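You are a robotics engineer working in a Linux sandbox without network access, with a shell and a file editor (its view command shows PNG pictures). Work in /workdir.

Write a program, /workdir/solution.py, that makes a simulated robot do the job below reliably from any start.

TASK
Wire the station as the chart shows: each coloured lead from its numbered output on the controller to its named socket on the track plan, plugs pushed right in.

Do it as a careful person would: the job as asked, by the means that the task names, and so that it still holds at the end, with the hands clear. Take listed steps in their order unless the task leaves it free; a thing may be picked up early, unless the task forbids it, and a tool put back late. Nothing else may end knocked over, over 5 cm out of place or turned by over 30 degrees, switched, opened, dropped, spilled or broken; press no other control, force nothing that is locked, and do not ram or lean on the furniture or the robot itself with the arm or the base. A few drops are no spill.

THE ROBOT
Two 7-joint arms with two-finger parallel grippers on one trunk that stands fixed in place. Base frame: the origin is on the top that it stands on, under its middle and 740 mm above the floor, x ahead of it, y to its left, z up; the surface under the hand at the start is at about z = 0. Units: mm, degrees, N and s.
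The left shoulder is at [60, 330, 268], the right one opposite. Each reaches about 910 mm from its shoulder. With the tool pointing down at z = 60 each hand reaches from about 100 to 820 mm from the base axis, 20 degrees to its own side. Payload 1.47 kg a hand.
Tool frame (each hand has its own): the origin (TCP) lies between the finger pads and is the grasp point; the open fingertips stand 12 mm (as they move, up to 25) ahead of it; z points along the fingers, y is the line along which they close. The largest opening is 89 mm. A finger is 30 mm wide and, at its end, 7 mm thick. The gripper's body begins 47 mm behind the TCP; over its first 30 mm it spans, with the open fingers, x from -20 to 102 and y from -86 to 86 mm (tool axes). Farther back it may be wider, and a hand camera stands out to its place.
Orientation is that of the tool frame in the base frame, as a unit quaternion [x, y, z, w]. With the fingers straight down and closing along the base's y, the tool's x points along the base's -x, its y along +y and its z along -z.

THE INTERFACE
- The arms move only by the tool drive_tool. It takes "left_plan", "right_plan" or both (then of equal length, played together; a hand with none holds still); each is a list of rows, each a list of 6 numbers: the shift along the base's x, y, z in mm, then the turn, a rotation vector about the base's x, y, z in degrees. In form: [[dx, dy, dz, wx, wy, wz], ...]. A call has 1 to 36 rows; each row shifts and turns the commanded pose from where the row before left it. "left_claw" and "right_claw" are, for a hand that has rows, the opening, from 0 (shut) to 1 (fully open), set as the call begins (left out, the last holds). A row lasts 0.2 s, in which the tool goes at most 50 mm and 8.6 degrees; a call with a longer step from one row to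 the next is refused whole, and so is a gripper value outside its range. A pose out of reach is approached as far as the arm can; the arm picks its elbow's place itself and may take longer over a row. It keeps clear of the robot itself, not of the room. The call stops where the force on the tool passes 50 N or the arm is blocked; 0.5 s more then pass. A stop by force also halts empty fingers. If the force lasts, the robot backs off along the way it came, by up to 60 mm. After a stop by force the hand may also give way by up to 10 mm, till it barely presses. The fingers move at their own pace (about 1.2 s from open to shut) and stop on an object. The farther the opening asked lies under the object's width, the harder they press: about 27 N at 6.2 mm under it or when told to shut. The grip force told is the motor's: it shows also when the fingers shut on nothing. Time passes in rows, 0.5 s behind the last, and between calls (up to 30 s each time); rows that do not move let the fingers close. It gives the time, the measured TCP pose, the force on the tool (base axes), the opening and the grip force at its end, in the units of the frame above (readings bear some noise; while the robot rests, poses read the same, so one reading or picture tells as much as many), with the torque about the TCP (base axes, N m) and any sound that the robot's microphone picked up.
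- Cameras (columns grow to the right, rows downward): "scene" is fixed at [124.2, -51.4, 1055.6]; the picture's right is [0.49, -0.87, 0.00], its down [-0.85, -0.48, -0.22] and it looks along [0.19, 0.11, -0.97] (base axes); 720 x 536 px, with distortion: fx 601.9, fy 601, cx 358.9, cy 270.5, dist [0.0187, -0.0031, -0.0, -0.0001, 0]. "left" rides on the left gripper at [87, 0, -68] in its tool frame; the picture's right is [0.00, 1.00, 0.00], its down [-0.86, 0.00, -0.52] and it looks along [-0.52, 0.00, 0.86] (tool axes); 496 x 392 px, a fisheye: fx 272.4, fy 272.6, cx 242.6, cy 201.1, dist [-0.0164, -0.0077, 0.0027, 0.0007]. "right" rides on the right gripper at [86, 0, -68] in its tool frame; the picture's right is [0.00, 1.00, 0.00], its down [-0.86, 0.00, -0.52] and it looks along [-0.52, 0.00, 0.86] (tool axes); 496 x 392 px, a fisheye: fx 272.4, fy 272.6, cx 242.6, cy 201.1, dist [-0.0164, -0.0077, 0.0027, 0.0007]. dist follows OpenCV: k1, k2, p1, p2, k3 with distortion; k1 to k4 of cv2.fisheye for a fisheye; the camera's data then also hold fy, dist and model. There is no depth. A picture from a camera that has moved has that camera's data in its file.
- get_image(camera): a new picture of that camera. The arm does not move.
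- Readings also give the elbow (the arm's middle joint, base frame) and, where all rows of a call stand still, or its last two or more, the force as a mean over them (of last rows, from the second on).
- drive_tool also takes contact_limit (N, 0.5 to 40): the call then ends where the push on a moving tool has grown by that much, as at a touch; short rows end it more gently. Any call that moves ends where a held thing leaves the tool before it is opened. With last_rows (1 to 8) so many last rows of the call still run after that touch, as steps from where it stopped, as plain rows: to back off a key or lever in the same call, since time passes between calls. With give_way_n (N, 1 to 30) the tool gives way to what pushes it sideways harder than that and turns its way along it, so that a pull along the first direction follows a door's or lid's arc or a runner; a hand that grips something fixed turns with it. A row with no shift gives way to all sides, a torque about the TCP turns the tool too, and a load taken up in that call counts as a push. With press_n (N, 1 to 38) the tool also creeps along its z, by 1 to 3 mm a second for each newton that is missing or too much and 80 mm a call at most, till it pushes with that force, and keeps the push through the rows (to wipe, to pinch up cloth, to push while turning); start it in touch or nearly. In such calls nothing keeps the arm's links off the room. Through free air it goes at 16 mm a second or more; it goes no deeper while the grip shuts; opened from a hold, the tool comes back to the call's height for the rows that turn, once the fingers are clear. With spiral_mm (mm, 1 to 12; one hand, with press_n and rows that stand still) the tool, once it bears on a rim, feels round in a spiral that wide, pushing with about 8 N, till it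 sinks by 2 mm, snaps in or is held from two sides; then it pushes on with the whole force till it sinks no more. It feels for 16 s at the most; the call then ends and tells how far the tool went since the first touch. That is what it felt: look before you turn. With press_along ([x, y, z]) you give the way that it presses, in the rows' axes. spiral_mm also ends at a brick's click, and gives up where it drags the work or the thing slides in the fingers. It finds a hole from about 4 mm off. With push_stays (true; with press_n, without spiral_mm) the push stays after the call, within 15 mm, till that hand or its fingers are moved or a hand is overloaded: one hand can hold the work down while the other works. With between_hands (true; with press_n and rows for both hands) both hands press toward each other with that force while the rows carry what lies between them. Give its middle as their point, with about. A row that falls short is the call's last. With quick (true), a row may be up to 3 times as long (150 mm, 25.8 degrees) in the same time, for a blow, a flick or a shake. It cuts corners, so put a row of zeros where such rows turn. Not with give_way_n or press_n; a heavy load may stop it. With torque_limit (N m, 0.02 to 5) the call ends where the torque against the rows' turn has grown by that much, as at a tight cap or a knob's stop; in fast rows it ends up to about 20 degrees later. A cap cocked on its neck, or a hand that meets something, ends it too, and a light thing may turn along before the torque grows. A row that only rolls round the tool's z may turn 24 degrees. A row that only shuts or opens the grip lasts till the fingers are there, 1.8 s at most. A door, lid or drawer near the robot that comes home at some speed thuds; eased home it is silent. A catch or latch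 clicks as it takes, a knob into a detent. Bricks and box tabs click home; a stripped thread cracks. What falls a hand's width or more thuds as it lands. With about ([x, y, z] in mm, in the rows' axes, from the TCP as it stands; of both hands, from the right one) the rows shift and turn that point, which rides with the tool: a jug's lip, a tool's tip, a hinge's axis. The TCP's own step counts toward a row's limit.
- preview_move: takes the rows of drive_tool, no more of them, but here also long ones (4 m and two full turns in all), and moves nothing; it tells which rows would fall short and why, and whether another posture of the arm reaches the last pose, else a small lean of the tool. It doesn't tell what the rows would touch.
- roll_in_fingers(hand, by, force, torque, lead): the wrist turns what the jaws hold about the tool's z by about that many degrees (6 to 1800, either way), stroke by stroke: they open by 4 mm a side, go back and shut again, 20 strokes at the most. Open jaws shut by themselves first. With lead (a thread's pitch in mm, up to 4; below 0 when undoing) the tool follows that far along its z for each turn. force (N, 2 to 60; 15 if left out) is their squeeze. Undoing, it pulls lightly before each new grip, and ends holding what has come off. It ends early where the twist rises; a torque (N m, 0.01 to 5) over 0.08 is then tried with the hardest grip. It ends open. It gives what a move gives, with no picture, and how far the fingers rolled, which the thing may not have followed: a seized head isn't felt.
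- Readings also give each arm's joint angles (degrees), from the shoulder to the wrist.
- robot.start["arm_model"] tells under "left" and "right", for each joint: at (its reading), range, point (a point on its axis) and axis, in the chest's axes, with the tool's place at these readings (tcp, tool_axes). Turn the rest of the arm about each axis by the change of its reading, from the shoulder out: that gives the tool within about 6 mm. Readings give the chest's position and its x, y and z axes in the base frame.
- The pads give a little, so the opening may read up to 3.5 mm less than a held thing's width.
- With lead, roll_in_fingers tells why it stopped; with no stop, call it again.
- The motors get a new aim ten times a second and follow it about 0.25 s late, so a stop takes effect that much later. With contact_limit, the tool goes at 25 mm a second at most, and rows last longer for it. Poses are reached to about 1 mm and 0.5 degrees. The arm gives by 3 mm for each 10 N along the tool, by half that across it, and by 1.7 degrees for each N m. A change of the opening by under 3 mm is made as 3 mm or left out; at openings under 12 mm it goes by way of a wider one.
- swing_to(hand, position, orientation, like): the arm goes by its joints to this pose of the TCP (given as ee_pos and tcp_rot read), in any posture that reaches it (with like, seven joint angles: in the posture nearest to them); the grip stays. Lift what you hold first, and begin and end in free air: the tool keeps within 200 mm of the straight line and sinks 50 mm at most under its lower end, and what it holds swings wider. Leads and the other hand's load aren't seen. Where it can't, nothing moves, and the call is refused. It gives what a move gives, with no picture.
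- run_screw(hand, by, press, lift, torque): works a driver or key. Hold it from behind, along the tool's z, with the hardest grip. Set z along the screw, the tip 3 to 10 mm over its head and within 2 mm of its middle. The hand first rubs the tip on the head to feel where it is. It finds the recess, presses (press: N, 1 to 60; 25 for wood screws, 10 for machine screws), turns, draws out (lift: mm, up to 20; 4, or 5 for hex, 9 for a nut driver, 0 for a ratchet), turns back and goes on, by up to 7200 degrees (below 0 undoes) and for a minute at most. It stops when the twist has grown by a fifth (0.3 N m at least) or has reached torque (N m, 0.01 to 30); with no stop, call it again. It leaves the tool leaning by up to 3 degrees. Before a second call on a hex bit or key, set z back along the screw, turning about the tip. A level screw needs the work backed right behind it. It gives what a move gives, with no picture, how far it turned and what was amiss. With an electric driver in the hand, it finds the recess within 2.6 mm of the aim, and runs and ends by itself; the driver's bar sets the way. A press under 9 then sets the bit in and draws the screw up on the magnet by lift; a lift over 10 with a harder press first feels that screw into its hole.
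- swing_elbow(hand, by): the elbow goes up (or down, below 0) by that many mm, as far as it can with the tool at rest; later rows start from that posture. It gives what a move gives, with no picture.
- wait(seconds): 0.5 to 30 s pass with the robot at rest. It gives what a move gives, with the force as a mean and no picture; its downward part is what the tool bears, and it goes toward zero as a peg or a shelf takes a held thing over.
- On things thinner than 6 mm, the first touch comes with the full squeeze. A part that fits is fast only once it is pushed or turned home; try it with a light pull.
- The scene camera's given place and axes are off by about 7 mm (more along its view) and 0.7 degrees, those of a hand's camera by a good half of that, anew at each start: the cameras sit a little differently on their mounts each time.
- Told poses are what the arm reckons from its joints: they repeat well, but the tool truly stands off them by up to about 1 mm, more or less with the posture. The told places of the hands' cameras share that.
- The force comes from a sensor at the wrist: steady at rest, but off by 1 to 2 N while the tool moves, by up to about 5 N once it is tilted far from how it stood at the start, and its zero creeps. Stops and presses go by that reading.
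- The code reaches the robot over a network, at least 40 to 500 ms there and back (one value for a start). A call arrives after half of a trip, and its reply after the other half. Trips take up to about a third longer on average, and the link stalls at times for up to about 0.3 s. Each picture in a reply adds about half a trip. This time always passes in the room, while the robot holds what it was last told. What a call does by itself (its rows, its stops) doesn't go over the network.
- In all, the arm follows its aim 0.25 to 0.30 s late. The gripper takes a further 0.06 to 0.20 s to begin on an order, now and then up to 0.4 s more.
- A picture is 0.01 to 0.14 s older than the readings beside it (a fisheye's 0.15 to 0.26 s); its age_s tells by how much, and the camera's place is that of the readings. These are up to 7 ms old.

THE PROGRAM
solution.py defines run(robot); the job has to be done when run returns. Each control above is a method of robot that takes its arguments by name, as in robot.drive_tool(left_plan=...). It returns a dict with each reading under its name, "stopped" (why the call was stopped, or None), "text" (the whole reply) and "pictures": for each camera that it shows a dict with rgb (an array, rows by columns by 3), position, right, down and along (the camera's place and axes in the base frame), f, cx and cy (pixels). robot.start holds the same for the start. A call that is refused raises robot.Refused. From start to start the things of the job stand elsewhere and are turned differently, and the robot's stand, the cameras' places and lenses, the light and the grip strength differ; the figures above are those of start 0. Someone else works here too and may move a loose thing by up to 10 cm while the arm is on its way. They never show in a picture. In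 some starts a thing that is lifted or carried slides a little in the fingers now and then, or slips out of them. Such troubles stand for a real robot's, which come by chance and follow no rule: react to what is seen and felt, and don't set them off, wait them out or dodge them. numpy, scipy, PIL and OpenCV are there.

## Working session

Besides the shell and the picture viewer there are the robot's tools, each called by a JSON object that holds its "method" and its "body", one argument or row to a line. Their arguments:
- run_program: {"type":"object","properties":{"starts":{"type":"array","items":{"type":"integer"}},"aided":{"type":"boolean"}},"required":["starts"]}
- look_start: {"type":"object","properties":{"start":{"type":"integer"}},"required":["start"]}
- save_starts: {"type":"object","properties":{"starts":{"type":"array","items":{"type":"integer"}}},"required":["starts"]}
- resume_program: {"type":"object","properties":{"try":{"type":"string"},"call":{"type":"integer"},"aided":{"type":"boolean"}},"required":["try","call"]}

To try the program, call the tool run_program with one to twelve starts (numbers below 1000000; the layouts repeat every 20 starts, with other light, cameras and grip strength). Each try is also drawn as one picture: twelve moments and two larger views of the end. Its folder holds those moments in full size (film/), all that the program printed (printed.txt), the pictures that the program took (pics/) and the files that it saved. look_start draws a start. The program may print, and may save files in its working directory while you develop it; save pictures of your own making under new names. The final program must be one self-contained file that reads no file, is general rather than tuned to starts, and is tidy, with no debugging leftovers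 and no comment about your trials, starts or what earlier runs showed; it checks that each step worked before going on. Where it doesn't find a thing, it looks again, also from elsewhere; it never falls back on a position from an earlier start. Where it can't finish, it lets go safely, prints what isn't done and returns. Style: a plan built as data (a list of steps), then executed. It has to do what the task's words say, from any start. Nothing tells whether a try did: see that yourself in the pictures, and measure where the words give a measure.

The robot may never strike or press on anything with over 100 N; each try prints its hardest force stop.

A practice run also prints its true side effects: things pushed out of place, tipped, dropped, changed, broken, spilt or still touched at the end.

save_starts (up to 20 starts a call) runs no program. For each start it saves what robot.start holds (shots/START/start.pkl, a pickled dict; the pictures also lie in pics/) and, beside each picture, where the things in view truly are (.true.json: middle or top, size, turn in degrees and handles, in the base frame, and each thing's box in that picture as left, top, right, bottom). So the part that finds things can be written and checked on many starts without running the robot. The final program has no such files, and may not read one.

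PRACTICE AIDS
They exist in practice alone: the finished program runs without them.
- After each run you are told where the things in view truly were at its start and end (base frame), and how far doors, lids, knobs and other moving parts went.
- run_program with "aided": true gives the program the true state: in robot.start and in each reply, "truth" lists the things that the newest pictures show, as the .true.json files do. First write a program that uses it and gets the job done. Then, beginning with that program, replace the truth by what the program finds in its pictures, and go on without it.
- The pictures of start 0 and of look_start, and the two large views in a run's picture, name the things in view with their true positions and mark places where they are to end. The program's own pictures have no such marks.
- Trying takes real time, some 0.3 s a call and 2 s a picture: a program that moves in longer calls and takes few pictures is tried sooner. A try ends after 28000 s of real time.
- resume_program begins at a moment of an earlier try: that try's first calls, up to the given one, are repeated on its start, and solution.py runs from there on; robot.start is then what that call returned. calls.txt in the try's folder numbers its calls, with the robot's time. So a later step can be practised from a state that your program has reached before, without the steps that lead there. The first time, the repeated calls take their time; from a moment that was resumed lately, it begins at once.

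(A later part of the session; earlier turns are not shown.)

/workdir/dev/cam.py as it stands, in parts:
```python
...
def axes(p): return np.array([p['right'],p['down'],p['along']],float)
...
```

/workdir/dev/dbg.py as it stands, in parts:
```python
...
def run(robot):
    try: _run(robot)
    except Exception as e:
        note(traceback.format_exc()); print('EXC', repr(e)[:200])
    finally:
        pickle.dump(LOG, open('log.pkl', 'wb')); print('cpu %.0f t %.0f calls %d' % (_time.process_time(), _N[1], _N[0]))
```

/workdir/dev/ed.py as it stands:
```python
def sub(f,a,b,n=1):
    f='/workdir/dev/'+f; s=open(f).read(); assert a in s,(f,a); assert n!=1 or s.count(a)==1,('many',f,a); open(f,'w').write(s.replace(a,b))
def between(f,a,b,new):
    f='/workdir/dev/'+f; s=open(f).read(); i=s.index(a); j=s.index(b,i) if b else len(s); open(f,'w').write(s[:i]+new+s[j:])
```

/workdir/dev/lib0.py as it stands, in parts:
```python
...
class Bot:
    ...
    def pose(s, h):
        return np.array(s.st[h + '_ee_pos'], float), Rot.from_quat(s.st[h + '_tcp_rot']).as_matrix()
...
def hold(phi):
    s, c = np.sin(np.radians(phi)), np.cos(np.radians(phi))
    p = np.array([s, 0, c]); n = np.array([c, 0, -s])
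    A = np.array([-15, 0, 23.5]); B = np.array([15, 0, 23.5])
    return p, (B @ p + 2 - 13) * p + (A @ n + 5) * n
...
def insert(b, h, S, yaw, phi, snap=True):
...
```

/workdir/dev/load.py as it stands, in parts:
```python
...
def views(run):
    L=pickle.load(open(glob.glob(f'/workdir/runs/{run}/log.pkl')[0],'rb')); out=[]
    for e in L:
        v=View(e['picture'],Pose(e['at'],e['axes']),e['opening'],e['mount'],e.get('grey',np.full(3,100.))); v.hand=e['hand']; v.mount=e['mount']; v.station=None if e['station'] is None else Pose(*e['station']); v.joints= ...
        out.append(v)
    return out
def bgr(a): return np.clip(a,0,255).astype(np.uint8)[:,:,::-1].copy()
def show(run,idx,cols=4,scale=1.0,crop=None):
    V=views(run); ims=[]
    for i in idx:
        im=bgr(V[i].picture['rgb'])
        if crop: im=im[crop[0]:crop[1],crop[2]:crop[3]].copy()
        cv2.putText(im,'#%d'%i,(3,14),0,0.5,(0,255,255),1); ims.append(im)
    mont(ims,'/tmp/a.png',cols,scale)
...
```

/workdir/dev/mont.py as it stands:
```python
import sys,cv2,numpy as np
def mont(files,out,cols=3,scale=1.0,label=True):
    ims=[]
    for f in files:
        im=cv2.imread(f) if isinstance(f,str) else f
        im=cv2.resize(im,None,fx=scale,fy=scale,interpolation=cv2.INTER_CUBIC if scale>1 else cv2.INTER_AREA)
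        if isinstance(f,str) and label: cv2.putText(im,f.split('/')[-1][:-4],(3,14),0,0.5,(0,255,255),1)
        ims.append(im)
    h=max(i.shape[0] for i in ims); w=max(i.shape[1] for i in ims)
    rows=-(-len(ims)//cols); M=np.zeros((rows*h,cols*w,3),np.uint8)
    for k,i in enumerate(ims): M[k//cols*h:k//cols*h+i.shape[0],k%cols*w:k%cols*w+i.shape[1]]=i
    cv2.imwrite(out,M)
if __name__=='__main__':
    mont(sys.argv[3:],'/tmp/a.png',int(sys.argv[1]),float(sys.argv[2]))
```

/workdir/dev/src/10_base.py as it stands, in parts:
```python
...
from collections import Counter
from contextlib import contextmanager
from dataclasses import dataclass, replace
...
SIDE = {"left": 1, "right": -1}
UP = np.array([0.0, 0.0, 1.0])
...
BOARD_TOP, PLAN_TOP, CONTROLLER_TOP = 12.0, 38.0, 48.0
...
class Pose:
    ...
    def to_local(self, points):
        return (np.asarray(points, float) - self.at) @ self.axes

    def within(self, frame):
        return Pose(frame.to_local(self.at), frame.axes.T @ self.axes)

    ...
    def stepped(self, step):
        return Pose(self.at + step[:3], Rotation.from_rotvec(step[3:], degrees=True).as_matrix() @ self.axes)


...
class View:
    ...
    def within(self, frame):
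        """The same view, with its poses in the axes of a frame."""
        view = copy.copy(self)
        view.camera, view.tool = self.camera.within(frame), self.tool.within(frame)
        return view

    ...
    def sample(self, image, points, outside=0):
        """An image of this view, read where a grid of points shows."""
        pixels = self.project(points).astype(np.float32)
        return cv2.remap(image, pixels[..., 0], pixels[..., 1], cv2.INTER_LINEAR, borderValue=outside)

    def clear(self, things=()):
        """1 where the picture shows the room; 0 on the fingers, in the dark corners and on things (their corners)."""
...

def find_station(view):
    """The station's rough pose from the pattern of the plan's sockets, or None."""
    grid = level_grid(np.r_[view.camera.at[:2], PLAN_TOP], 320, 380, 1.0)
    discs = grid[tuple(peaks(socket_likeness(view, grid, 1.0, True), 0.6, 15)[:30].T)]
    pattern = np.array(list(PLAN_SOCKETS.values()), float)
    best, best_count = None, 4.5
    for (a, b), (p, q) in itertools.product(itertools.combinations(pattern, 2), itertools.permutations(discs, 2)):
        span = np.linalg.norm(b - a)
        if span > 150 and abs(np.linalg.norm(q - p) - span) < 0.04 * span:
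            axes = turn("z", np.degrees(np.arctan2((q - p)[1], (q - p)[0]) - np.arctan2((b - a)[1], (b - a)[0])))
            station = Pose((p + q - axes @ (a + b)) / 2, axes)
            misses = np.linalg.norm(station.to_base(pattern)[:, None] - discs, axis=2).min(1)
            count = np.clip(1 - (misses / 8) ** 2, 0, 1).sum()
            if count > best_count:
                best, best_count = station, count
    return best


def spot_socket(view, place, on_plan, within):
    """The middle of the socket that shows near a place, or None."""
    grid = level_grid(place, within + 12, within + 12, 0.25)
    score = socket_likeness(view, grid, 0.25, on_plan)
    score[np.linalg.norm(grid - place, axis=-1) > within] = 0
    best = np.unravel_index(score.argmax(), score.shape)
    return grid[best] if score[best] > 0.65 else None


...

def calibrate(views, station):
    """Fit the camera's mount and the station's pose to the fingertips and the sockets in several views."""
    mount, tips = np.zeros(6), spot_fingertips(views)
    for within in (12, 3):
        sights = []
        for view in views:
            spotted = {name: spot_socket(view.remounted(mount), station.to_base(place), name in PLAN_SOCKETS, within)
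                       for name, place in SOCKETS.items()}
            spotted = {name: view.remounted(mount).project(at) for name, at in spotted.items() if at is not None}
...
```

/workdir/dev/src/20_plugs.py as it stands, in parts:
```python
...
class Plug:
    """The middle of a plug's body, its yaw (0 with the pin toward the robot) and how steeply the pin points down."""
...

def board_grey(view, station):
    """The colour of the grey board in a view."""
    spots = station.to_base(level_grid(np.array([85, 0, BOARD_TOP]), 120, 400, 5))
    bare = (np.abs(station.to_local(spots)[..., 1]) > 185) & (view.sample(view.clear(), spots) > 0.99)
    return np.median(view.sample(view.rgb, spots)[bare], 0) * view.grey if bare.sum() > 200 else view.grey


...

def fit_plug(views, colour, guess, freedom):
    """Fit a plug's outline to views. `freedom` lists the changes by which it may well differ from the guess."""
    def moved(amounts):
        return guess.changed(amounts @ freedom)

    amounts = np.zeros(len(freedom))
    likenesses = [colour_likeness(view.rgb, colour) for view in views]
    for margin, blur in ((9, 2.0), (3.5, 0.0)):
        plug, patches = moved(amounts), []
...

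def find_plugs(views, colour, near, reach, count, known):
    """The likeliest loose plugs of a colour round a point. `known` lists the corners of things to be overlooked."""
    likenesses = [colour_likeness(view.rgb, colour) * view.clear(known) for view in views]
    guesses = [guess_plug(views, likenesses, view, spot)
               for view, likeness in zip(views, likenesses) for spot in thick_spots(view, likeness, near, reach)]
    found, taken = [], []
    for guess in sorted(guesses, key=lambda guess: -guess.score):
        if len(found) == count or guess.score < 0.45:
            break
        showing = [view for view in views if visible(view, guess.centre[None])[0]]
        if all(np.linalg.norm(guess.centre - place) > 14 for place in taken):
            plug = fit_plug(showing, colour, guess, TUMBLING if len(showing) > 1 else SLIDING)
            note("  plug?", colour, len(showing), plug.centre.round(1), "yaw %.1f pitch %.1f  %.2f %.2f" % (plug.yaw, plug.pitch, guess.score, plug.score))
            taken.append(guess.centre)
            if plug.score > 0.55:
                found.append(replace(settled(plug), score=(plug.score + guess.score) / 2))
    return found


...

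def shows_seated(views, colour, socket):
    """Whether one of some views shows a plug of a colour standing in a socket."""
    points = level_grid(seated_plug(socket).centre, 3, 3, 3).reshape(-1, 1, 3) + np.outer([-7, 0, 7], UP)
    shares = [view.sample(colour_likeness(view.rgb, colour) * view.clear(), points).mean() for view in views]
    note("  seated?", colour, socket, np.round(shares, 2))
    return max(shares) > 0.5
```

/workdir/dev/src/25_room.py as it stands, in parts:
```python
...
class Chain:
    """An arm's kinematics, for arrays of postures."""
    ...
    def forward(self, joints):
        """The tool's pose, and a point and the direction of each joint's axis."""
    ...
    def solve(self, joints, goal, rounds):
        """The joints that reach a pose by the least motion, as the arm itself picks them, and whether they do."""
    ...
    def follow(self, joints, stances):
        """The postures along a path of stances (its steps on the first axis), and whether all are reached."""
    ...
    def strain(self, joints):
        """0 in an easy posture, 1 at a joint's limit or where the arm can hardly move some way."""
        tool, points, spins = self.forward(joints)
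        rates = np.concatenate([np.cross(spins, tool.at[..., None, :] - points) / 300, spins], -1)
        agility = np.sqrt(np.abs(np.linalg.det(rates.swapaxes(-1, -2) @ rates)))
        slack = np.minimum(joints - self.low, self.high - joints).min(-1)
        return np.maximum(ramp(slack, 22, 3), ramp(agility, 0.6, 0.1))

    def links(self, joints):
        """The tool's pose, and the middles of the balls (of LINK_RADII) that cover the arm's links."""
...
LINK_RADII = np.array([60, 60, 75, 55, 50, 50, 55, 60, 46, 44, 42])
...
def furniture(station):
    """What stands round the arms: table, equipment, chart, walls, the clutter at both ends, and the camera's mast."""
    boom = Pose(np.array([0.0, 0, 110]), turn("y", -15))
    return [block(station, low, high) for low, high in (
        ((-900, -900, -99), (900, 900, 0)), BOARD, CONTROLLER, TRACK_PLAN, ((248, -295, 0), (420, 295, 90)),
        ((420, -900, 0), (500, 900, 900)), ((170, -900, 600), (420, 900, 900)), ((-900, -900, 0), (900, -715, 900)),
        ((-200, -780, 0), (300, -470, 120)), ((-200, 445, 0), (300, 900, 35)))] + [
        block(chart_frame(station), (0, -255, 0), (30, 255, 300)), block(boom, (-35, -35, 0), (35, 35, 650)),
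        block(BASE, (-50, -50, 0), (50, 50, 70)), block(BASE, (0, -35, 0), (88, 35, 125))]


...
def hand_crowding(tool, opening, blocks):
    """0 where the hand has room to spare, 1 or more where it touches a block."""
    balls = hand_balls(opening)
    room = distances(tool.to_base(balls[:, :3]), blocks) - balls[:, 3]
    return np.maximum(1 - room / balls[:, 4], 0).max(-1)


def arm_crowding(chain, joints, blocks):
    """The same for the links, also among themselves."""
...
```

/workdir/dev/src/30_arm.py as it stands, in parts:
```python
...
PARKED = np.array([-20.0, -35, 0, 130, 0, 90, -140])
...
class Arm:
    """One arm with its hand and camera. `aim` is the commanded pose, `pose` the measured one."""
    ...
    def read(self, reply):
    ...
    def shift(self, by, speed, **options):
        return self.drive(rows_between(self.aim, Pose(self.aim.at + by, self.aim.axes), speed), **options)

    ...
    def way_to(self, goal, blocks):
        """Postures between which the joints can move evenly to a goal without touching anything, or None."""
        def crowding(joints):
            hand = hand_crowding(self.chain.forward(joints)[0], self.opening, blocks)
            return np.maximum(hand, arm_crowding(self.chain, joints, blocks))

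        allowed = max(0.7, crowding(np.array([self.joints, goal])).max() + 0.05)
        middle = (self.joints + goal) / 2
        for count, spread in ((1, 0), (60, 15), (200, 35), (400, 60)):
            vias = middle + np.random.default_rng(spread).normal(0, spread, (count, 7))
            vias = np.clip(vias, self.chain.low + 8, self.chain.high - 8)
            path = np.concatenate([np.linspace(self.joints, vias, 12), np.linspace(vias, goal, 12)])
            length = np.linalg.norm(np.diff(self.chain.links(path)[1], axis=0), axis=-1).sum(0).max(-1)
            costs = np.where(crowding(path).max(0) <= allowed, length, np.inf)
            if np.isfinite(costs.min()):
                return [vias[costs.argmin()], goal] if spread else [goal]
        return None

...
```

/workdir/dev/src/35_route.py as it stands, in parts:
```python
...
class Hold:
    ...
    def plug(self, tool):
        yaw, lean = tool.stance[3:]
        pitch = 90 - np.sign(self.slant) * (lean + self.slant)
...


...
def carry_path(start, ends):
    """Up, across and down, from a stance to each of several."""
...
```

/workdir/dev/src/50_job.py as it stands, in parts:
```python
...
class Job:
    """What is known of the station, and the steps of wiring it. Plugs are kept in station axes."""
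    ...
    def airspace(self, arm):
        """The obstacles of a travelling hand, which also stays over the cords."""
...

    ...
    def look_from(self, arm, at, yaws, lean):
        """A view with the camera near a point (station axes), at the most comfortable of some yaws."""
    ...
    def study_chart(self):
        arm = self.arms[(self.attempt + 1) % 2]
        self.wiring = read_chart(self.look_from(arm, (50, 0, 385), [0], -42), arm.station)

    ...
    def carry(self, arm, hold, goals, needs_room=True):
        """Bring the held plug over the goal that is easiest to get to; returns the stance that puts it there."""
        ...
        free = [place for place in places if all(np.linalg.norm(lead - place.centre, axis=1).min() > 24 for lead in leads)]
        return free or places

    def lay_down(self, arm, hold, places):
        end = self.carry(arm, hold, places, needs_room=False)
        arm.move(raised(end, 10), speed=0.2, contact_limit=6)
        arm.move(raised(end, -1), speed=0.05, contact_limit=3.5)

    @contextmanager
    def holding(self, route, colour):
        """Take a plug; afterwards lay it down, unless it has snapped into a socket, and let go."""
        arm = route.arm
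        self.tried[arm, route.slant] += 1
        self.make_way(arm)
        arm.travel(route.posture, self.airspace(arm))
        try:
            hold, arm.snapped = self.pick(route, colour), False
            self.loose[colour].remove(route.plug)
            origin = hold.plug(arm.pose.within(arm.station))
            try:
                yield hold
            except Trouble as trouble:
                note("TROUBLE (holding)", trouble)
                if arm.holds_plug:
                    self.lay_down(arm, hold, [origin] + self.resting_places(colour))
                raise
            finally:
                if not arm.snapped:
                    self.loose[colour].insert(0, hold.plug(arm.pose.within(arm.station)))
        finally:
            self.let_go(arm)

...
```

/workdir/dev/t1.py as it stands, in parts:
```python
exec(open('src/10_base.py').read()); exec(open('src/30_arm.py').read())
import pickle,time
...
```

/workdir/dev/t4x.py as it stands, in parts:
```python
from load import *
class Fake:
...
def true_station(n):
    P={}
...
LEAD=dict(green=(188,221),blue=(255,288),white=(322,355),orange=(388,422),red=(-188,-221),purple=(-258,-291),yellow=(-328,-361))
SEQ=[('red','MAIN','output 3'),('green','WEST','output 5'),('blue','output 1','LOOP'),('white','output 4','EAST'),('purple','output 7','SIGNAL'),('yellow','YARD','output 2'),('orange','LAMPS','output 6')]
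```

```bash
cd /workdir/dev; python3 - <<'EOF'
from ed import *
sub('src/10_base.py','from contextlib import contextmanager','from contextlib import contextmanager, suppress')
between('src/50_job.py','    def lay_down(self','    @contextmanager','''    def lay_down(self, arm, hold, places):
        """Set the held plug down at one of some places or, if it is held back, under where it got to."""
        with suppress(Trouble):
            self.carry(arm, hold, places, needs_room=False)
        if arm.holds_plug:
            arm.shift(-hold.plug(arm.pose).centre[2] * UP, 0.1, contact_limit=3.5)

''')
sub('src/50_job.py','''                    self.loose[colour].insert(0, hold.plug(arm.pose.within(arm.station)))
''','''                    left = hold.plug(arm.pose.within(arm.station))
                    self.loose[colour].insert(0, Plug(np.r_[left.centre[:2], BOARD_TOP], left.yaw))
''')
sub('src/30_arm.py','''        allowed = max(0.7, crowding(np.array([self.joints, goal])).max() + 0.05)
''','''        first, last = np.maximum(crowding(np.array([self.joints, goal])) + 0.05, 0.7)
        allowed = np.maximum(np.linspace(first, min(first, 1) - first + 0.5, 24), max(min(first, 1), last))[:, None]
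''')
sub('src/30_arm.py','np.where(crowding(path).max(0) <= allowed, length, np.inf)','np.where((crowding(path) <= allowed).all(0), length, np.inf)')
EOF
cat > t15.py <<'EOF'
from load import *
class Fake:
    Refused=RuntimeError
    def __init__(s,n): s.start=pickle.load(open(f'/workdir/shots/{n}/start.pkl','rb'))
def sw(self,j): self.joints=j; self.pose=self.aim=self.chain.forward(j)[0]; self.stopped=None; self.n=getattr(self,'n',0)+1
Arm.swing=sw; Arm.look=lambda s: None
for n in range(20):
    job=Job(Fake(n)); out=[]; t=time.time()
    for a in job.arms:
        b=job.airspace(a); out.append('%s %.2f %.2f park %.2f'%(a.hand[0],hand_crowding(a.pose,89,b),arm_crowding(a.chain,a.joints,b),arm_crowding(a.chain,PARKED,b)))
    try: job.look_from(job.arms[0],(110,30,400),[10],15); out.append(str([getattr(a,'n',0) for a in job.arms]))
    except Trouble as e: out.append(str(e))
    print(n,out,'%.1f'%(time.time()-t))
print(job.arms[1].chain.links(PARKED)[1].round())
EOF
python3 t15.py
```

```text
0 ['l 0.00 1.48 park 1.76', 'r 0.00 0.82 park 1.76', 'the left camera cannot get to its viewpoint'] 0.2
1 ['l 0.00 2.29 park 1.76', 'r 0.00 1.72 park 1.76', 'the left camera cannot get to its viewpoint'] 0.1
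2 ['l 0.00 2.01 park 1.76', 'r 0.00 2.17 park 1.76', 'the left camera cannot get to its viewpoint'] 0.1
3 ['l 0.00 0.00 park 1.76', 'r 0.00 0.37 park 1.76', 'the left camera cannot get to its viewpoint'] 0.2
4 ['l 0.00 1.46 park 1.76', 'r 0.00 0.00 park 1.77', 'the left camera cannot get to its viewpoint'] 0.1
5 ['l 0.00 0.57 park 1.76', 'r 0.00 0.90 park 1.76', 'the left camera cannot get to its viewpoint'] 0.1
6 ['l 0.00 1.12 park 1.77', 'r 0.00 2.53 park 1.77', 'the left camera cannot get to its viewpoint'] 0.1
7 ['l 0.00 0.00 park 1.76', 'r 0.00 1.62 park 1.77', 'the left camera cannot get to its viewpoint'] 0.1
8 ['l 0.00 2.50 park 1.76', 'r 0.00 0.57 park 1.76', 'the left camera cannot get to its viewpoint'] 0.2
9 ['l 0.00 2.44 park 1.76', 'r 0.00 1.00 park 1.76', 'the left camera cannot get to its viewpoint'] 0.2
10 ['l 0.00 1.87 park 1.76', 'r 0.00 1.28 park 1.77', 'the left camera cannot get to its viewpoint'] 0.2
11 ['l 0.00 0.93 park 1.77', 'r 0.00 1.46 park 1.77', 'the left camera cannot get to its viewpoint'] 0.2
12 ['l 0.00 1.81 park 1.76', 'r 0.00 1.11 park 1.76', 'the left camera cannot get to its viewpoint'] 0.1
13 ['l 0.00 1.06 park 1.77', 'r 0.00 1.08 park 1.77', 'the left camera cannot get to its viewpoint'] 0.1
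14 ['l 0.00 0.37 park 1.77', 'r 0.00 2.52 park 1.77', 'the left camera cannot get to its viewpoint'] 0.2
15 ['l 0.00 1.03 park 1.76', 'r 0.00 2.50 park 1.76', 'the left camera cannot get to its viewpoint'] 0.1
16 ['l 0.00 1.74 park 1.76', 'r 0.00 0.39 park 1.76', 'the left camera cannot get to its viewpoint'] 0.1
17 ['l 0.00 0.00 park 1.76', 'r 0.00 2.40 park 1.77', 'the left camera cannot get to its viewpoint'] 0.1
18 ['l 0.00 1.18 park 1.76', 'r 0.00 0.89 park 1.76', 'the left camera cannot get to its viewpoint'] 0.1
19 ['l 0.00 2.12 park 1.76', 'r 0.00 0.68 park 1.76', 'the left camera cannot get to its viewpoint'] 0.1
[[  13. -313.  340.]
 [ -43. -293.  424.]
 [ -58. -287.  538.]
 [ -19. -301.  612.]
 [  55. -328.  606.]
 [ 128. -355.  599.]
 [ 199. -380.  592.]
 [ 270. -406.  586.]
 [ 341. -432.  579.]
 [ 337. -430.  532.]
 [ 333. -429.  487.]]
```

```bash
cd /workdir/dev; cat ../runs/015_start17/trace.txt | cut -c1-150 | head -40; python3 - <<'EOF'
from load import *
V=views('015_start17'); print(len(V))
for v in V: print(v.hand,v.camera.within(v.station).at.round(),v.camera.within(v.station).axes[:,2].round(2))
show('015_start17',range(len(V)),3,0.85)
EOF
```

```text
   .1 t3 l swing at 268.5 596.2 334.7 J [-51, -25, -1, 123, 0, 84, -21] off 0.3 
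   .2 t7 l swing at 320.5 424.7 333.1 J [-18, -35, -1, 130, -1, 90, -139] off 1.9 
   .3 t9 r swing at 320.0 -425.8 332.5 J [-19, -35, -1, 130, 0, 90, -140] off 1.0 
   .4 t11 r swing at 327.5 -294.5 466.1 J [-39, -34, 45, 102, -12, 114, -104] off 3.9 
   .5 t13 r swing at 299.9 -119.6 479.9 J [-66, -36, 96, 73, -20, 136, -72] off 1.6 
   .6 t14 r n=1  at 299.9 -120.1 480.0 err -0.1 -0.1 0.0/0.1 F -0.1 0.0 -0.2 op 88.9 J [-66, -36, 96, 73, -20, 137, -72] 
   .7 r look #0
   .8 t16 r swing at 329.6 -200.3 329.7 J [-78, -41, 99, 98, -7, 126, -53] off 0.2 
   .9 t17 r n=1  at 329.6 -200.2 329.9 err -0.4 -0.2 -0.1/0.2 F -0.1 0.0 -0.4 op 88.9 J [-78, -40, 98, 98, -7, 125, -53] 
   .10 r look #1
   .11 t20 r swing at 358.4 -231.0 495.2 J [-94, -44, 83, 67, -10, 138, -86] off 4.9 stopped (right hand): the arm was blocked (hand on something outs
Trouble('the right arm was stopped on its way')
   .12 t22 r swing at 317.2 -351.3 491.2 J [-52, -37, 40, 98, -7, 115, -110] off 5.0 
   .13 t24 r swing at 320.4 -424.9 333.1 J [-19, -35, -1, 130, 0, 90, -140] off 0.8 
   .14 t26 l swing at 321.8 312.3 457.9 J [-34, -35, 40, 106, -12, 111, -105] off 4.1 
   .15 t28 l swing at 299.8 150.0 479.7 J [-58, -36, 86, 82, -21, 132, -74] off 2.7 
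   .16 t29 l n=1  at 300.2 150.2 479.7 err 0.2 0.2 -0.3/0.3 F 0.3 0.0 0.1 op 88.9 J [-58, -36, 86, 82, -21, 132, -74] 
   .17 l look #2
   .18 t31 l swing at 329.3 200.2 330.2 J [-78, -44, 96, 98, -6, 125, -56] off 0.3 
   .19 t32 l n=1  at 330.3 199.8 329.9 err 0.3 -0.2 -0.1/0.1 F 0.4 -0.2 0.2 op 88.9 J [-78, -44, 96, 98, -6, 125, -56] 
   .20 l look #3
   .21 t34 l swing at 323.9 315.9 390.8 J [-44, -37, 46, 114, -5, 108, -95] off 4.6 
   .22 t36 l swing at 320.8 424.8 332.7 J [-19, -35, -1, 130, 0, 90, -139] off 1.4 
4
right [139. -49. 440.] [-0.18 -0.98  0.02]
right [ 207. -149.  281.] [-0.57 -0.81  0.11]
left [138.  20. 438.] [-0.17  0.99  0.02]
left [206.  90. 280.] [-0.57  0.82  0.11]
```

View /tmp/a.png

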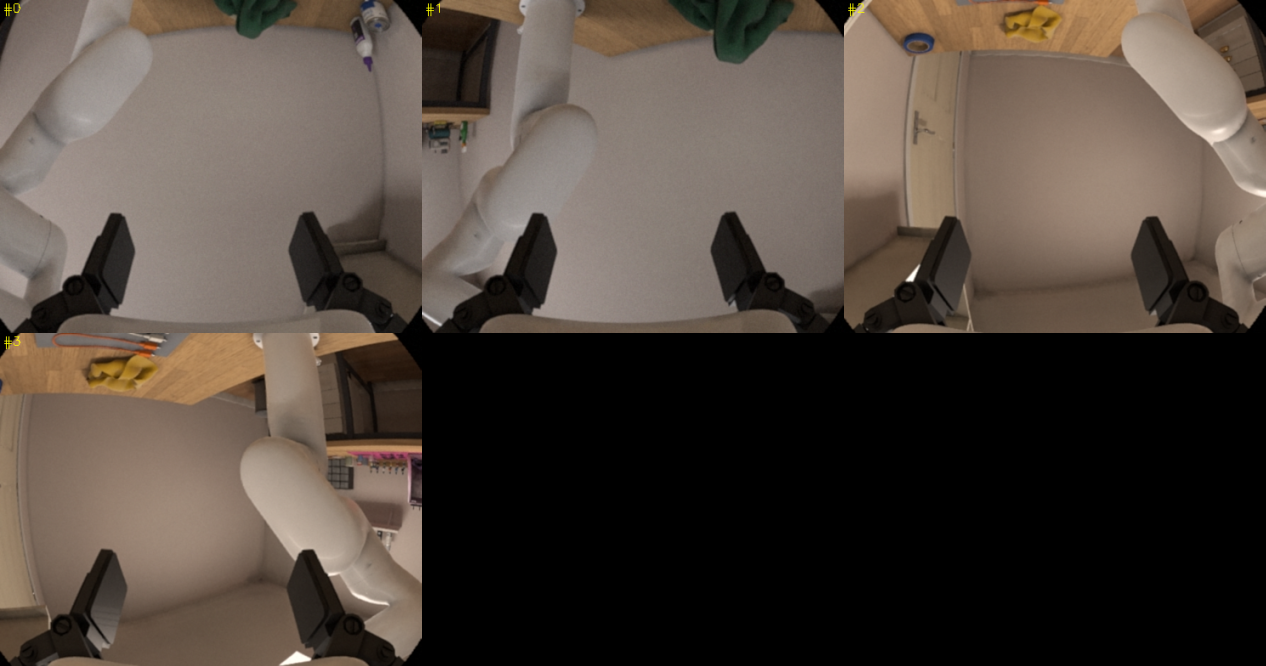

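```bash
cd /workdir/dev; cat > t16.py <<'EOF'
from load import *
from t4x import true_station
V=views('015_start17')
ims=[]
v=V[0].within(V[0].station)
us,zs=np.arange(-100,560,1.5),np.arange(1000,-100,-1.5)
g=np.stack(np.broadcast_arrays(us[None,:],-760.,zs[:,None]),-1)
for v in V[:2]:
    im=bgr(v.within(v.station).sample(v.picture['rgb'].astype(np.float32),g)*1.8)
    for u in range(0,500,100): cv2.putText(im,str(u),(int((u+100)/1.5),20),0,0.4,(0,255,255)); cv2.line(im,(int((u+100)/1.5),0),(int((u+100)/1.5),733),(0,160,160))
    for z in range(0,1000,100): cv2.putText(im,str(z),(2,int((1000-z)/1.5)),0,0.4,(0,255,255)); cv2.line(im,(0,int((1000-z)/1.5)),(440,int((1000-z)/1.5)),(0,160,160))
    ims.append(im)
mont(ims,'/tmp/a.png',2,1.0)
for n in range(20):
    st=pickle.load(open(f'/workdir/shots/{n}/start.pkl','rb')); S=true_station(n); out=[]
    for hand in SIDE:
        L=S.to_local(Chain(st,hand).links(np.array(st[f'{hand}_joint angles']))[1]); out.append(L[7].round().tolist()); out.append('vmin %.0f'%(L[:,1]-LINK_RADII).min() if hand=='right' else '')
    print(n,S.at.round(),out)
EOF
python3 t16.py
```

```text
0 [249. -38.   0.] [[58.0, 197.0, 568.0], '', [122.0, -197.0, 535.0], 'vmin -484']
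1 [261.  14.   0.] [[71.0, 279.0, 582.0], '', [157.0, -149.0, 547.0], 'vmin -409']
2 [254. -36.   0.] [[38.0, 242.0, 584.0], '', [37.0, -199.0, 590.0], 'vmin -494']
3 [206.  66.   0.] [[-100.0, 581.0, 516.0], '', [201.0, -110.0, 499.0], 'vmin -452']
4 [266. -41.   0.] [[63.0, 187.0, 567.0], '', [91.0, -194.0, 496.0], 'vmin -451']
5 [220.   9.   0.] [[111.0, 285.0, 528.0], '', [173.0, -134.0, 521.0], 'vmin -408']
6 [271.  62.   0.] [[71.0, 294.0, 544.0], '', [64.0, -166.0, 602.0], 'vmin -481']
7 [182.  55.   0.] [[-69.0, 595.0, 522.0], '', [221.0, -119.0, 545.0], 'vmin -440']
8 [253.  67.   0.] [[53.0, 260.0, 599.0], '', [140.0, -185.0, 506.0], 'vmin -461']
9 [230. -36.   0.] [[81.0, 186.0, 597.0], '', [152.0, -172.0, 536.0], 'vmin -470']
10 [244. -33.   0.] [[72.0, 187.0, 580.0], '', [116.0, -215.0, 548.0], 'vmin -493']
11 [254. -40.   0.] [[103.0, 254.0, 538.0], '', [101.0, -235.0, 554.0], 'vmin -523']
12 [232.   5.   0.] [[38.0, 257.0, 603.0], '', [150.0, -162.0, 536.0], 'vmin -412']
13 [213.   7.   0.] [[143.0, 264.0, 542.0], '', [174.0, -138.0, 528.0], 'vmin -399']
14 [182. -45.   0.] [[184.0, 241.0, 515.0], '', [114.0, -178.0, 600.0], 'vmin -472']
15 [263. -37.   0.] [[109.0, 209.0, 535.0], '', [52.0, -151.0, 599.0], 'vmin -455']
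16 [274. -36.   0.] [[49.0, 190.0, 576.0], '', [83.0, -201.0, 517.0], 'vmin -465']
17 [276. 112.   0.] [[-155.0, 550.0, 574.0], '', [121.0, -169.0, 576.0], 'vmin -486']
18 [253. -30.   0.] [[97.0, 235.0, 546.0], '', [73.0, -148.0, 549.0], 'vmin -472']
19 [216.   6.   0.] [[133.0, 262.0, 574.0], '', [110.0, -144.0, 536.0], 'vmin -445']
```

View /tmp/a.png

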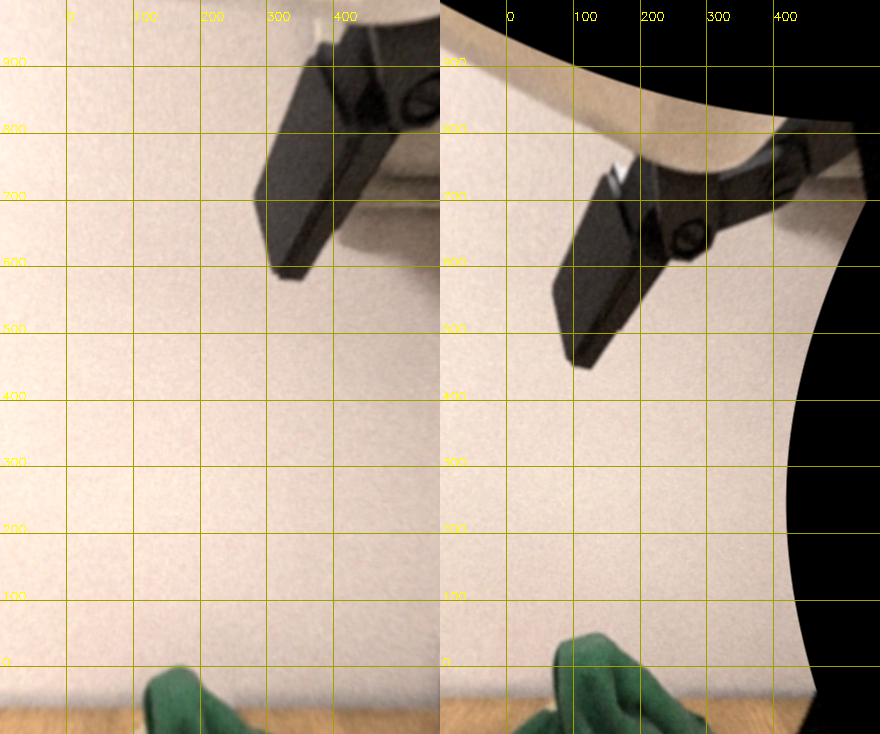

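```bash
cd /workdir/dev; grep blocked ../runs/015_start17/trace.txt; python3 - <<'EOF'
from load import *
from t4x import true_station
st=pickle.load(open(f'/workdir/shots/17/start.pkl','rb')); S=true_station(17)
c=Chain(st,'right'); t,L=c.links(np.array([-94., -44, 83, 67, -10, 138, -86])); print(S.to_local(L).round(), L.round(), S.to_local(t.at), t.axes)
EOF
```

```text
   .11 t20 r swing at 358.4 -231.0 495.2 J [-94, -44, 83, 67, -10, 138, -86] off 4.9 stopped (right hand): the arm was blocked (hand on something outside); the commanded pose is now the measured one
[[-230. -371.  331.]
 [-222. -300.  405.]
 [-162. -240.  483.]
 [-154. -182.  544.]
 [ -81. -175.  573.]
 [  -7. -169.  601.]
 [  63. -163.  628.]
 [ 133. -157.  655.]
 [ 195. -199.  645.]
 [ 171. -228.  617.]
 [ 148. -255.  590.]] [[  64. -269.  331.]
 [  69. -198.  405.]
 [ 126. -135.  483.]
 [ 131.  -77.  544.]
 [ 204.  -67.  573.]
 [ 277.  -57.  601.]
 [ 347.  -47.  628.]
 [ 416.  -38.  655.]
 [ 481.  -77.  645.]
 [ 458. -107.  617.]
 [ 436. -135.  590.]] [  68.18 -350.21  496.69] [[ 0.29  0.83 -0.48]
 [ 0.53 -0.56 -0.64]
 [-0.8  -0.08 -0.6 ]]
```

```bash
cd /workdir/dev; python3 - <<'EOF'
from ed import *
sub('src/25_room.py','((170, -900, 600), (420, 900, 900))','((225, -900, 635), (420, 900, 900))')
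EOF
python3 t15.py
```

```text
0 ['l 0.00 0.11 park 0.00', 'r 0.00 0.00 park 0.00', '[1, 2]'] 0.0
1 ['l 0.00 0.74 park 0.00', 'r 0.00 0.07 park 0.00', '[1, 2]'] 0.1
2 ['l 0.00 0.20 park 0.00', 'r 0.00 0.05 park 0.00', '[1, 2]'] 0.0
3 ['l 0.00 0.00 park 0.00', 'r 0.00 0.00 park 0.00', '[3, 1]'] 0.0
4 ['l 0.00 0.08 park 0.00', 'r 0.00 0.00 park 0.00', '[1, 3]'] 0.0
5 ['l 0.00 0.00 park 0.00', 'r 0.00 0.00 park 0.00', '[1, 1]'] 0.0
6 ['l 0.00 0.00 park 0.00', 'r 0.00 1.28 park 0.00', '[1, 2]'] 0.1
7 ['l 0.00 0.00 park 0.00', 'r 0.00 0.02 park 0.00', '[3, 2]'] 0.1
8 ['l 0.00 0.79 park 0.00', 'r 0.00 0.00 park 0.00', '[2, 1]'] 0.1
9 ['l 0.00 0.99 park 0.00', 'r 0.00 0.00 park 0.00', '[1, 3]'] 0.0
10 ['l 0.00 0.47 park 0.00', 'r 0.00 0.00 park 0.00', '[1, 2]'] 0.0
11 ['l 0.00 0.00 park 0.00', 'r 0.00 0.00 park 0.00', '[1, 2]'] 0.0
12 ['l 0.00 0.00 park 0.00', 'r 0.00 0.00 park 0.00', '[1, 2]'] 0.0
13 ['l 0.00 0.00 park 0.00', 'r 0.00 0.00 park 0.00', '[1, 1]'] 0.0
14 ['l 0.00 0.00 park 0.00', 'r 0.00 0.41 park 0.00', '[1, 3]'] 0.1
15 ['l 0.00 0.00 park 0.00', 'r 0.00 0.78 park 0.00', '[1, 2]'] 0.1
16 ['l 0.00 0.34 park 0.00', 'r 0.00 0.00 park 0.00', '[1, 2]'] 0.0
17 ['l 0.00 0.00 park 0.00', 'r 0.00 1.03 park 0.00', '[4, 2]'] 0.2
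18 ['l 0.00 0.00 park 0.00', 'r 0.00 0.00 park 0.00', '[1, 2]'] 0.0
19 ['l 0.00 0.49 park 0.00', 'r 0.00 0.00 park 0.00', '[1, 2]'] 0.0
[[  13. -313.  340.]
 [ -43. -293.  424.]
 [ -58. -287.  538.]
 [ -19. -301.  612.]
 [  55. -328.  606.]
 [ 128. -355.  599.]
 [ 199. -380.  592.]
 [ 270. -406.  586.]
 [ 341. -432.  579.]
 [ 337. -430.  532.]
 [ 333. -429.  487.]]
```

```bash
cd /workdir/dev; cat > dry.py <<'EOF'
# kinematic dry run: python3 dry.py starts...
from load import *
from t4x import true_station
import load
G=sys.modules['load'].__dict__
OUT=[]
def _note(*a):
    s=' '.join(str(x) for x in a)
    if s.startswith(('==','TROUBLE','  carry','l ','r ')) or s=='': OUT.append(s)
G['note']=_note; G['peek']=lambda a: None
class Fake:
    Refused=RuntimeError
    def __init__(s,n): s.start=pickle.load(open(f'/workdir/shots/{n}/start.pkl','rb'))
def sw(self,j): self.joints=j; self.pose=self.aim=self.chain.forward(j)[0]; self.stopped=None
def dr(self,rows,opening=None,**o):
    if opening is not None: self.opening=max(opening,12)
    if o.get('contact_limit') in (3.5,9,16,28) and len(rows)>0 and self.opening==12:
        if o['contact_limit']==16: self.snapped=True
        return 'stop'
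    for r in rows:
        self.aim=self.aim.stepped(r); self.joints,ok=self.chain.solve(self.joints,self.aim,4)
        if not ok: OUT.append('TROUBLE unreachable row')
    self.pose=self.aim
class FV:
    def within(s,f): return s
    def remounted(s,m): return s
Arm.swing=sw; Arm.drive=dr; Arm.look=lambda s: FV()
V0={'green':188,'blue':255,'white':322,'orange':386,'red':-188,'purple':-258,'yellow':-328}
CH={"blue": ("output 1", "LOOP"), "yellow": ("output 2", "YARD"), "red": ("output 3", "MAIN"),"white": ("output 4", "EAST"), "green": ("output 5", "WEST"), "orange": ("output 6", "LAMPS"),"purple": ("output 7", "SIGNAL")}
def go(n):
    S=true_station(n); OUT.clear()
    G['find_station']=lambda v:S; G['calibrate']=lambda v,s:(np.zeros(6),S); G['board_grey']=lambda v,s:np.ones(3); G['read_chart']=lambda v,s:CH
    G['spot_socket']=lambda *a:None; G['shows_seated']=lambda *a:True; G['fit_plug']=lambda v,c,e,f:replace(e,score=1)
    def fp(views,colour,near,reach,count,known):
        v=V0[colour]; P=[Plug(np.array([-5,v+np.sign(v)*k,18.]),0,0,0.9) for k in (0,33)][2-count:]
        return [p for p in P if np.linalg.norm((p.centre-near)[:2])<reach]
    G['find_plugs']=fp
    t=time.time(); run(Fake(n))
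    s=''
    for l in OUT:
        if l.startswith('=='): s+=' '+l[3:5]+':'
        elif l.startswith('TROUBLE'): s+='['+l[8:]+']'
        elif l.startswith('  carry'): s+='/'+l.split()[2]
        elif l: s+=''.join(l.split()[:2])[:4]
        else: s+='none'
    print(n,'%.0fs'%(time.time()-t),s)
for n in sys.argv[1:]: go(int(n))
EOF
(python3 dry.py 0 1 2 3 4 5 6 7 8 9 > /tmp/d1.txt 2>&1 &) ; OMP_NUM_THREADS=1 python3 dry.py 10 11 12 13 14 15 16 17 18 19; sleep 10; cat /tmp/d1.txt
```

```text
The station is wired.
10 14s  re:r0.2/-0 re:r0.0/-30 gr:r0.1/-45 gr:r0.1/-45 bl:r0.1/-0 bl:l0.1/-0 pu:r0.4/-45 pu:r0.1/-45 wh:l0.1/15 wh:l0.0/-0 ye:r0.1/-15 ye:r0.0/-15 or:l0.1/15 or:l0.1/-15
The station is wired.
11 15s  re:r0.2/-2 re:r0.0/-17 gr:r0.1/-47 gr:r0.1/-32 bl:r0.1/-2 bl:l0.1/-2 pu:r0.4/-47 pu:r0.1/-62 wh:l0.1/13 wh:l0.0/-2 ye:r0.1/-17 ye:r0.0/-2 or:l0.1/-17 or:l0.1/-17
The station is wired.
12 13s  re:l0.2/-0 re:r0.1/-15 gr:r0.1/-45 gr:l0.1/15 bl:l0.1/45 bl:l0.1/-0 pu:l0.1/-0 pu:r0.2/-45 wh:l0.2/30 wh:l0.0/-0 ye:r0.1/-0 ye:r0.3/0 or:l0.1/15 or:l0.2/-0
The station is wired.
13 14s  re:l0.2/1 re:r0.1[(holding) there is no way to carry the plug]/1[unreachable row][unreachable row][unreachable row][unreachable row][unreachable row][unreachable row][there is no way to carry the plug] re:r0.0/-14 gr:r0.1/-44 gr:l0.1/16 bl:l0.2/61 bl:l0.1/1 pu:l0.1/1 pu:r0.1/-44 wh:l0.2/31 wh:l0.0/1 ye:r0.1/1 ye:r0.3/1 or:l0.1/16 or:l0.2/1
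The station is wired.
14 13s  re:r0.1/-0 re:r0.1/-45 gr:r0.1/-45 gr:r0.2/-75 bl:r0.1/-15 bl:l0.1/-0 pu:r0.7/-75 pu:r0.2/-45 wh:l0.0/15 wh:l0.0/0 ye:r0.0/-15 ye:r0.0/-15 or:l0.0/15 or:l0.1/-15
The station is wired.
15 13s  re:l0.2/-2 re:r0.1/-2 gr:r0.1/-47 gr:r0.1/-17 bl:r0.1/-2 bl:l0.1/-2 pu:r0.3/-47 pu:r0.1/-62 wh:l0.1/-2 wh:l0.0/-2 ye:r0.1/-17 ye:r0.0/13 or:l0.1/-17 or:l0.1/-17
The station is wired.
16 13s  re:r0.2/2 re:r0.0/-13 gr:r0.1/-43 gr:l0.1/2 bl:l0.0/17 bl:l0.1/2 pu:r0.2/-58 pu:r0.1/-58 wh:l0.1/2 wh:l0.0/2 ye:r0.1/17 ye:r0.0/2 or:l0.1/17 or:l0.1/-13
The station is wired.
17 13s  re:l0.2/18 re:r0.0/3 gr:l0.3/78 gr:l0.1/18 bl:l0.3/78 bl:l0.1/3 pu:l0.0/3 pu:l0.1/18 wh:l0.1/33 wh:l0.0/3 ye:r0.1/-27 ye:r0.0/18 or:l0.1/3 or:l0.2/18
The station is wired.
18 13s  re:r0.2/-5 re:r0.0/-20 gr:r0.1/-50 gr:r0.1/-35 bl:r0.1/-5 bl:l0.1/-5 pu:r0.3/-50 pu:r0.1/-65 wh:l0.1/25 wh:l0.0/-5 ye:r0.1/-5 ye:r0.0/-5 or:l0.1/-5 or:l0.1/-5
The station is wired.
19 15s  re:l0.2/-2 re:r0.0/-17 gr:r0.1/-47 gr:l0.1[(holding) there is no way to carry the plug]/-2[there is no way to carry the plug] gr:l0.0/13 bl:r0.2/-2 bl:l0.1/-2 pu:l0.1/13 pu:r0.1/-47 wh:l0.3/28 wh:l0.0/-2 ye:r0.0/-17 ye:r0.0/-2 or:l0.1/13 or:l0.2/-2
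The station is wired.
0 15s  re:r0.2/-2 re:r0.0/-32 gr:r0.1/-47 gr:r0.1/-32 bl:r0.1/-2 bl:l0.1/-2 pu:r0.4/-62 pu:r0.1/-62 wh:l0.1/13 wh:l0.0/-2 ye:r0.1/-17 ye:r0.0/-17 or:l0.1/13 or:l0.1/-17
The station is wired.
1 15s  re:l0.2/-1 re:l0.1/14 gr:r0.1/-46 gr:r0.1/-16 bl:r0.2/-1 bl:l0.2/-1 pu:l0.1/-1 pu:r0.2/-46 wh:l0.1/-1 wh:l0.0/-1 ye:r0.1/-16 ye:r0.0/-1 or:l0.1/-16 or:l0.1/-16
The station is wired.
2 13s  re:l0.2/-1 re:r0.1/-31 gr:r0.1/-46 gr:r0.1/-31 bl:r0.1/-1 bl:l0.1/-1 pu:r0.4/-46 pu:r0.1/-61 wh:l0.1/14 wh:l0.0/-1 ye:r0.1/-16 ye:r0.0/-1 or:l0.1/14 or:l0.1/-16
The station is wired.
3 13s  re:l0.2/14 re:r0.1/-1 gr:r0.2/-16 gr:l0.2/44 bl:l0.6/74 bl:l0.1/-1 pu:l0.1/14 pu:l0.1/14 wh:l0.3/-1 wh:l0.0/-1 ye:r0.0/-1 ye:r0.0/-1 or:l0.1/29 or:l0.5/-76
The station is wired.
4 14s  re:l0.2/4 re:r0.1/19 gr:r0.1/-41 gr:r0.1/-26 bl:r0.1/4 bl:l0.1/4 pu:r0.3/-71 pu:r0.1/-56 wh:l0.1/4 wh:l0.0/4 ye:r0.1/19 ye:r0.0/4 or:l0.1/19 or:l0.1/-11
The station is wired.
5 16s  re:l0.2/-2 re:r0.1[(holding) there is no way to carry the plug]/-2[there is no way to carry the plug] re:r0.0/-17 gr:r0.1/-47 gr:l0.1[(holding) there is no way to carry the plug]/-2[unreachable row][unreachable row][unreachable row][unreachable row][unreachable row][unreachable row][unreachable row][unreachable row][there is no way to carry the plug] gr:l0.0/13 bl:l0.2/43 bl:l0.1/-2 pu:l0.1/13 pu:r0.1/-47 wh:l0.4/28 wh:l0.0/-2 ye:r0.1/-2 ye:r0.0/-2 or:l0.1/13 or:l0.2/-2
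The station is wired.
6 13s  re:r0.1/-17 re:l0.1/28 gr:l0.2/73 gr:l0.0/13 bl:l0.2/58 bl:l0.1/-2 pu:l0.0/-2 pu:l0.1/28 wh:l0.0/13 wh:l0.1/43 ye:r0.0/-2 ye:r0.0/-2 or:l0.1/-2 or:l0.2/13
The station is wired.
7 13s  re:l0.2/15 re:l0.2/75 gr:r0.2/-0 gr:l0.1/45 bl:l0.8/60 bl:l0.1/-0 pu:l0.1/30 pu:l0.1/15 wh:l0.6/-15 wh:l0.0/-0 ye:r0.0/-0 ye:r0.0/-0 or:l0.1/30 or:l0.6/15
The station is wired.
8 14s  re:r0.1/15 re:l0.1/30 gr:l0.2/75 gr:l0.0/30 bl:l0.3/60 bl:l0.1/-0 pu:l0.1/15 pu:l0.1/15 wh:l0.0/30 wh:l0.0/-0 ye:r0.0/-0 ye:r0.0/-0 or:l0.1/-15 or:l0.2/15
The station is wired.
9 14s  re:r0.1/-2 re:r0.0/-32 gr:r0.1/-47 gr:r0.1/-47 bl:r0.1/-2 bl:l0.1/-2 pu:r0.4/-62 pu:r0.1/-47 wh:l0.1/13 wh:l0.1/-62 ye:r0.1/-17 ye:r0.0/-17 or:l0.1/13 or:l0.2/-17
```

```bash
cd /workdir/dev; cat > t17.py <<'EOF'
import sys; sys.argv=sys.argv[:1]
exec(open('dry.py').read())
_dc=G['delivery_costs']; last={}
def dc(arm,joints,start,ends,blocks,stubs):
    c=_dc(arm,joints,start,ends,blocks,stubs)
    if len(joints)==1 and len(ends)==24 and not np.isfinite(c.min()) and arm.opening==12:
        print('actual',joints.round(),start); 
        for k,(j,s,e,cc) in last.items():
            if k[0]==arm.hand and np.abs(s-start).max()<4:
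                i,m=np.unravel_index(cc.argmin(),cc.shape); print('planned',j[i].round(),e[m],cc[i].round(2))
                for jj in (j[i],joints[0]):
                    P,r=arm.chain.follow(jj,carry_path(start,e[m])); print(r, P.round()[::2], arm.chain.strain(P).round(1), arm_crowding(arm.chain,P,blocks).round(1))
        raise SystemExit
    last[arm.hand,round(start[4])]=(joints,start,ends,c)
    return c
G['delivery_costs']=dc
for n in (13,19):
    try: go(n)
    except SystemExit: pass
EOF
python3 t17.py
```

```text
actual [[ 135.  -27. -119.  145.   -7.   69. -152.]] [ 230.45 -214.24   37.88    0.74   48.  ]
planned [ 130.  -31. -114.  144.  -11.   70. -147.] [192.99  59.74  80.12 -29.26 -42.  ] [1.08 0.88 0.71 0.57 0.44 0.37 0.25 1.8   inf 0.86 0.03 0.42 0.37  inf  inf  inf  inf  inf  inf  inf  inf]
True [[ 121.  -25. -104.  144.   -6.   75. -150.]
 [  93.  -20.  -73.  141.    2.   89. -152.]
 [  83.  -30.  -55.  148.   -2.   78. -138.]
 [  80.  -35.  -42.  154.   -5.   67. -123.]
 [  80.  -34.  -29.  157.   -9.   58. -107.]
 [  80.  -28.  -17.  155.  -14.   52.  -90.]
 [  80.  -18.   -5.  148.  -23.   53.  -71.]
 [  80.   -5.    3.  137.  -31.   62.  -53.]
 [  83.    9.    7.  123.  -38.   76.  -41.]
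 [  83.   15.    6.  124.  -40.   70.  -37.]] [0. 0. 0. 0. 0. 0. 0. 0. 0. 0. 0. 0. 0. 0. 0. 0. 0. 0. 0. 0.] [0. 0. 0. 0. 0. 0. 0. 0. 0. 0. 0. 0. 0. 0. 0. 0. 0. 0. 0. 0.]
False [[ 127.  -17. -109.  144.    1.   75. -157.]
 [ 121.   21. -105.  140.   24.   97. -175.]
 [ 144.   32. -122.  146.   33.   92. -175.]
 [ 155.   46. -125.  150.   44.   89. -171.]
 [ 164.   59. -122.  152.   52.   85. -161.]
 [ 169.   69. -116.  150.   56.   81. -147.]
 [ 171.   77. -108.  144.   56.   79. -134.]
 [ 168.   84. -102.  135.   53.   79. -121.]
 [ 163.   90.  -98.  122.   46.   83. -109.]
 [ 164.   93.  -92.  123.   51.   80. -107.]] [0.2 1.  1.  1.  1.  1.  1.  0.7 0.6 0.7 0.8 0.9 0.9 0.9 0.8 0.7 0.5 0.6 0.6 0.6] [0.  0.  0.  0.  0.  0.  0.  0.  0.  0.  0.  0.4 1.3 2.3 2.8 2.8 2.8 2.8 2.8 2.8]
actual [[ 133.  -28. -119.  144.   -9.   70. -152.]] [236.22 226.93  37.88  -1.58  48.  ]
planned [ 128.  -32. -114.  143.  -14.   72. -148.] [194.76 -46.48  80.12  28.42 -42.  ] [ inf  inf  inf  inf  inf  inf  inf  inf 0.59 0.76 0.03 0.1  1.48 0.88 0.25 0.34 0.45 0.57 0.72 0.88]
True [[ 120.  -26. -104.  144.   -8.   77. -151.]
 [  93.  -20.  -75.  140.   -0.   90. -154.]
 [  82.  -30.  -56.  148.   -3.   79. -139.]
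 [  79.  -36.  -43.  154.   -6.   68. -125.]
 [  79.  -36.  -30.  157.  -10.   59. -109.]
 [  79.  -30.  -17.  157.  -15.   53.  -92.]
 [  78.  -20.   -5.  151.  -23.   53.  -72.]
 [  78.   -8.    4.  140.  -32.   61.  -55.]
 [  81.    7.    9.  126.  -39.   75.  -42.]
 [  81.   13.    8.  128.  -41.   69.  -37.]] [0.  0.1 0.  0.  0.  0.  0.  0.  0.  0.  0.  0.  0.  0.  0.  0.  0.  0.  0.  0. ] [0. 0. 0. 0. 0. 0. 0. 0. 0. 0. 0. 0. 0. 0. 0. 0. 0. 0. 0. 0.]
False [[ 125.  -19. -109.  144.   -2.   76. -157.]
 [  89.  -27.  -71.  141.   -7.   86. -146.]
 [  85.  -33.  -59.  148.   -6.   79. -137.]
 [  82.  -37.  -45.  154.   -8.   69. -123.]
 [  81.  -37.  -33.  157.  -12.   59. -107.]
 [  82.  -31.  -20.  156.  -17.   53.  -90.]
 [  81.  -21.   -8.  151.  -24.   53.  -71.]
 [  82.   -8.    1.  140.  -32.   61.  -54.]
 [  84.    7.    5.  126.  -38.   74.  -42.]
 [  84.   13.    5.  128.  -41.   69.  -37.]] [0.2 0.8 0.  0.  0.  0.  0.  0.  0.  0.  0.  0.  0.  0.  0.  0.  0.  0.  0.  0. ] [0.  0.  0.  0.  0.  0.  0.  0.  0.  0.  0.  0.  0.  0.  0.  0.  0.  0.  0.  0.1]
```

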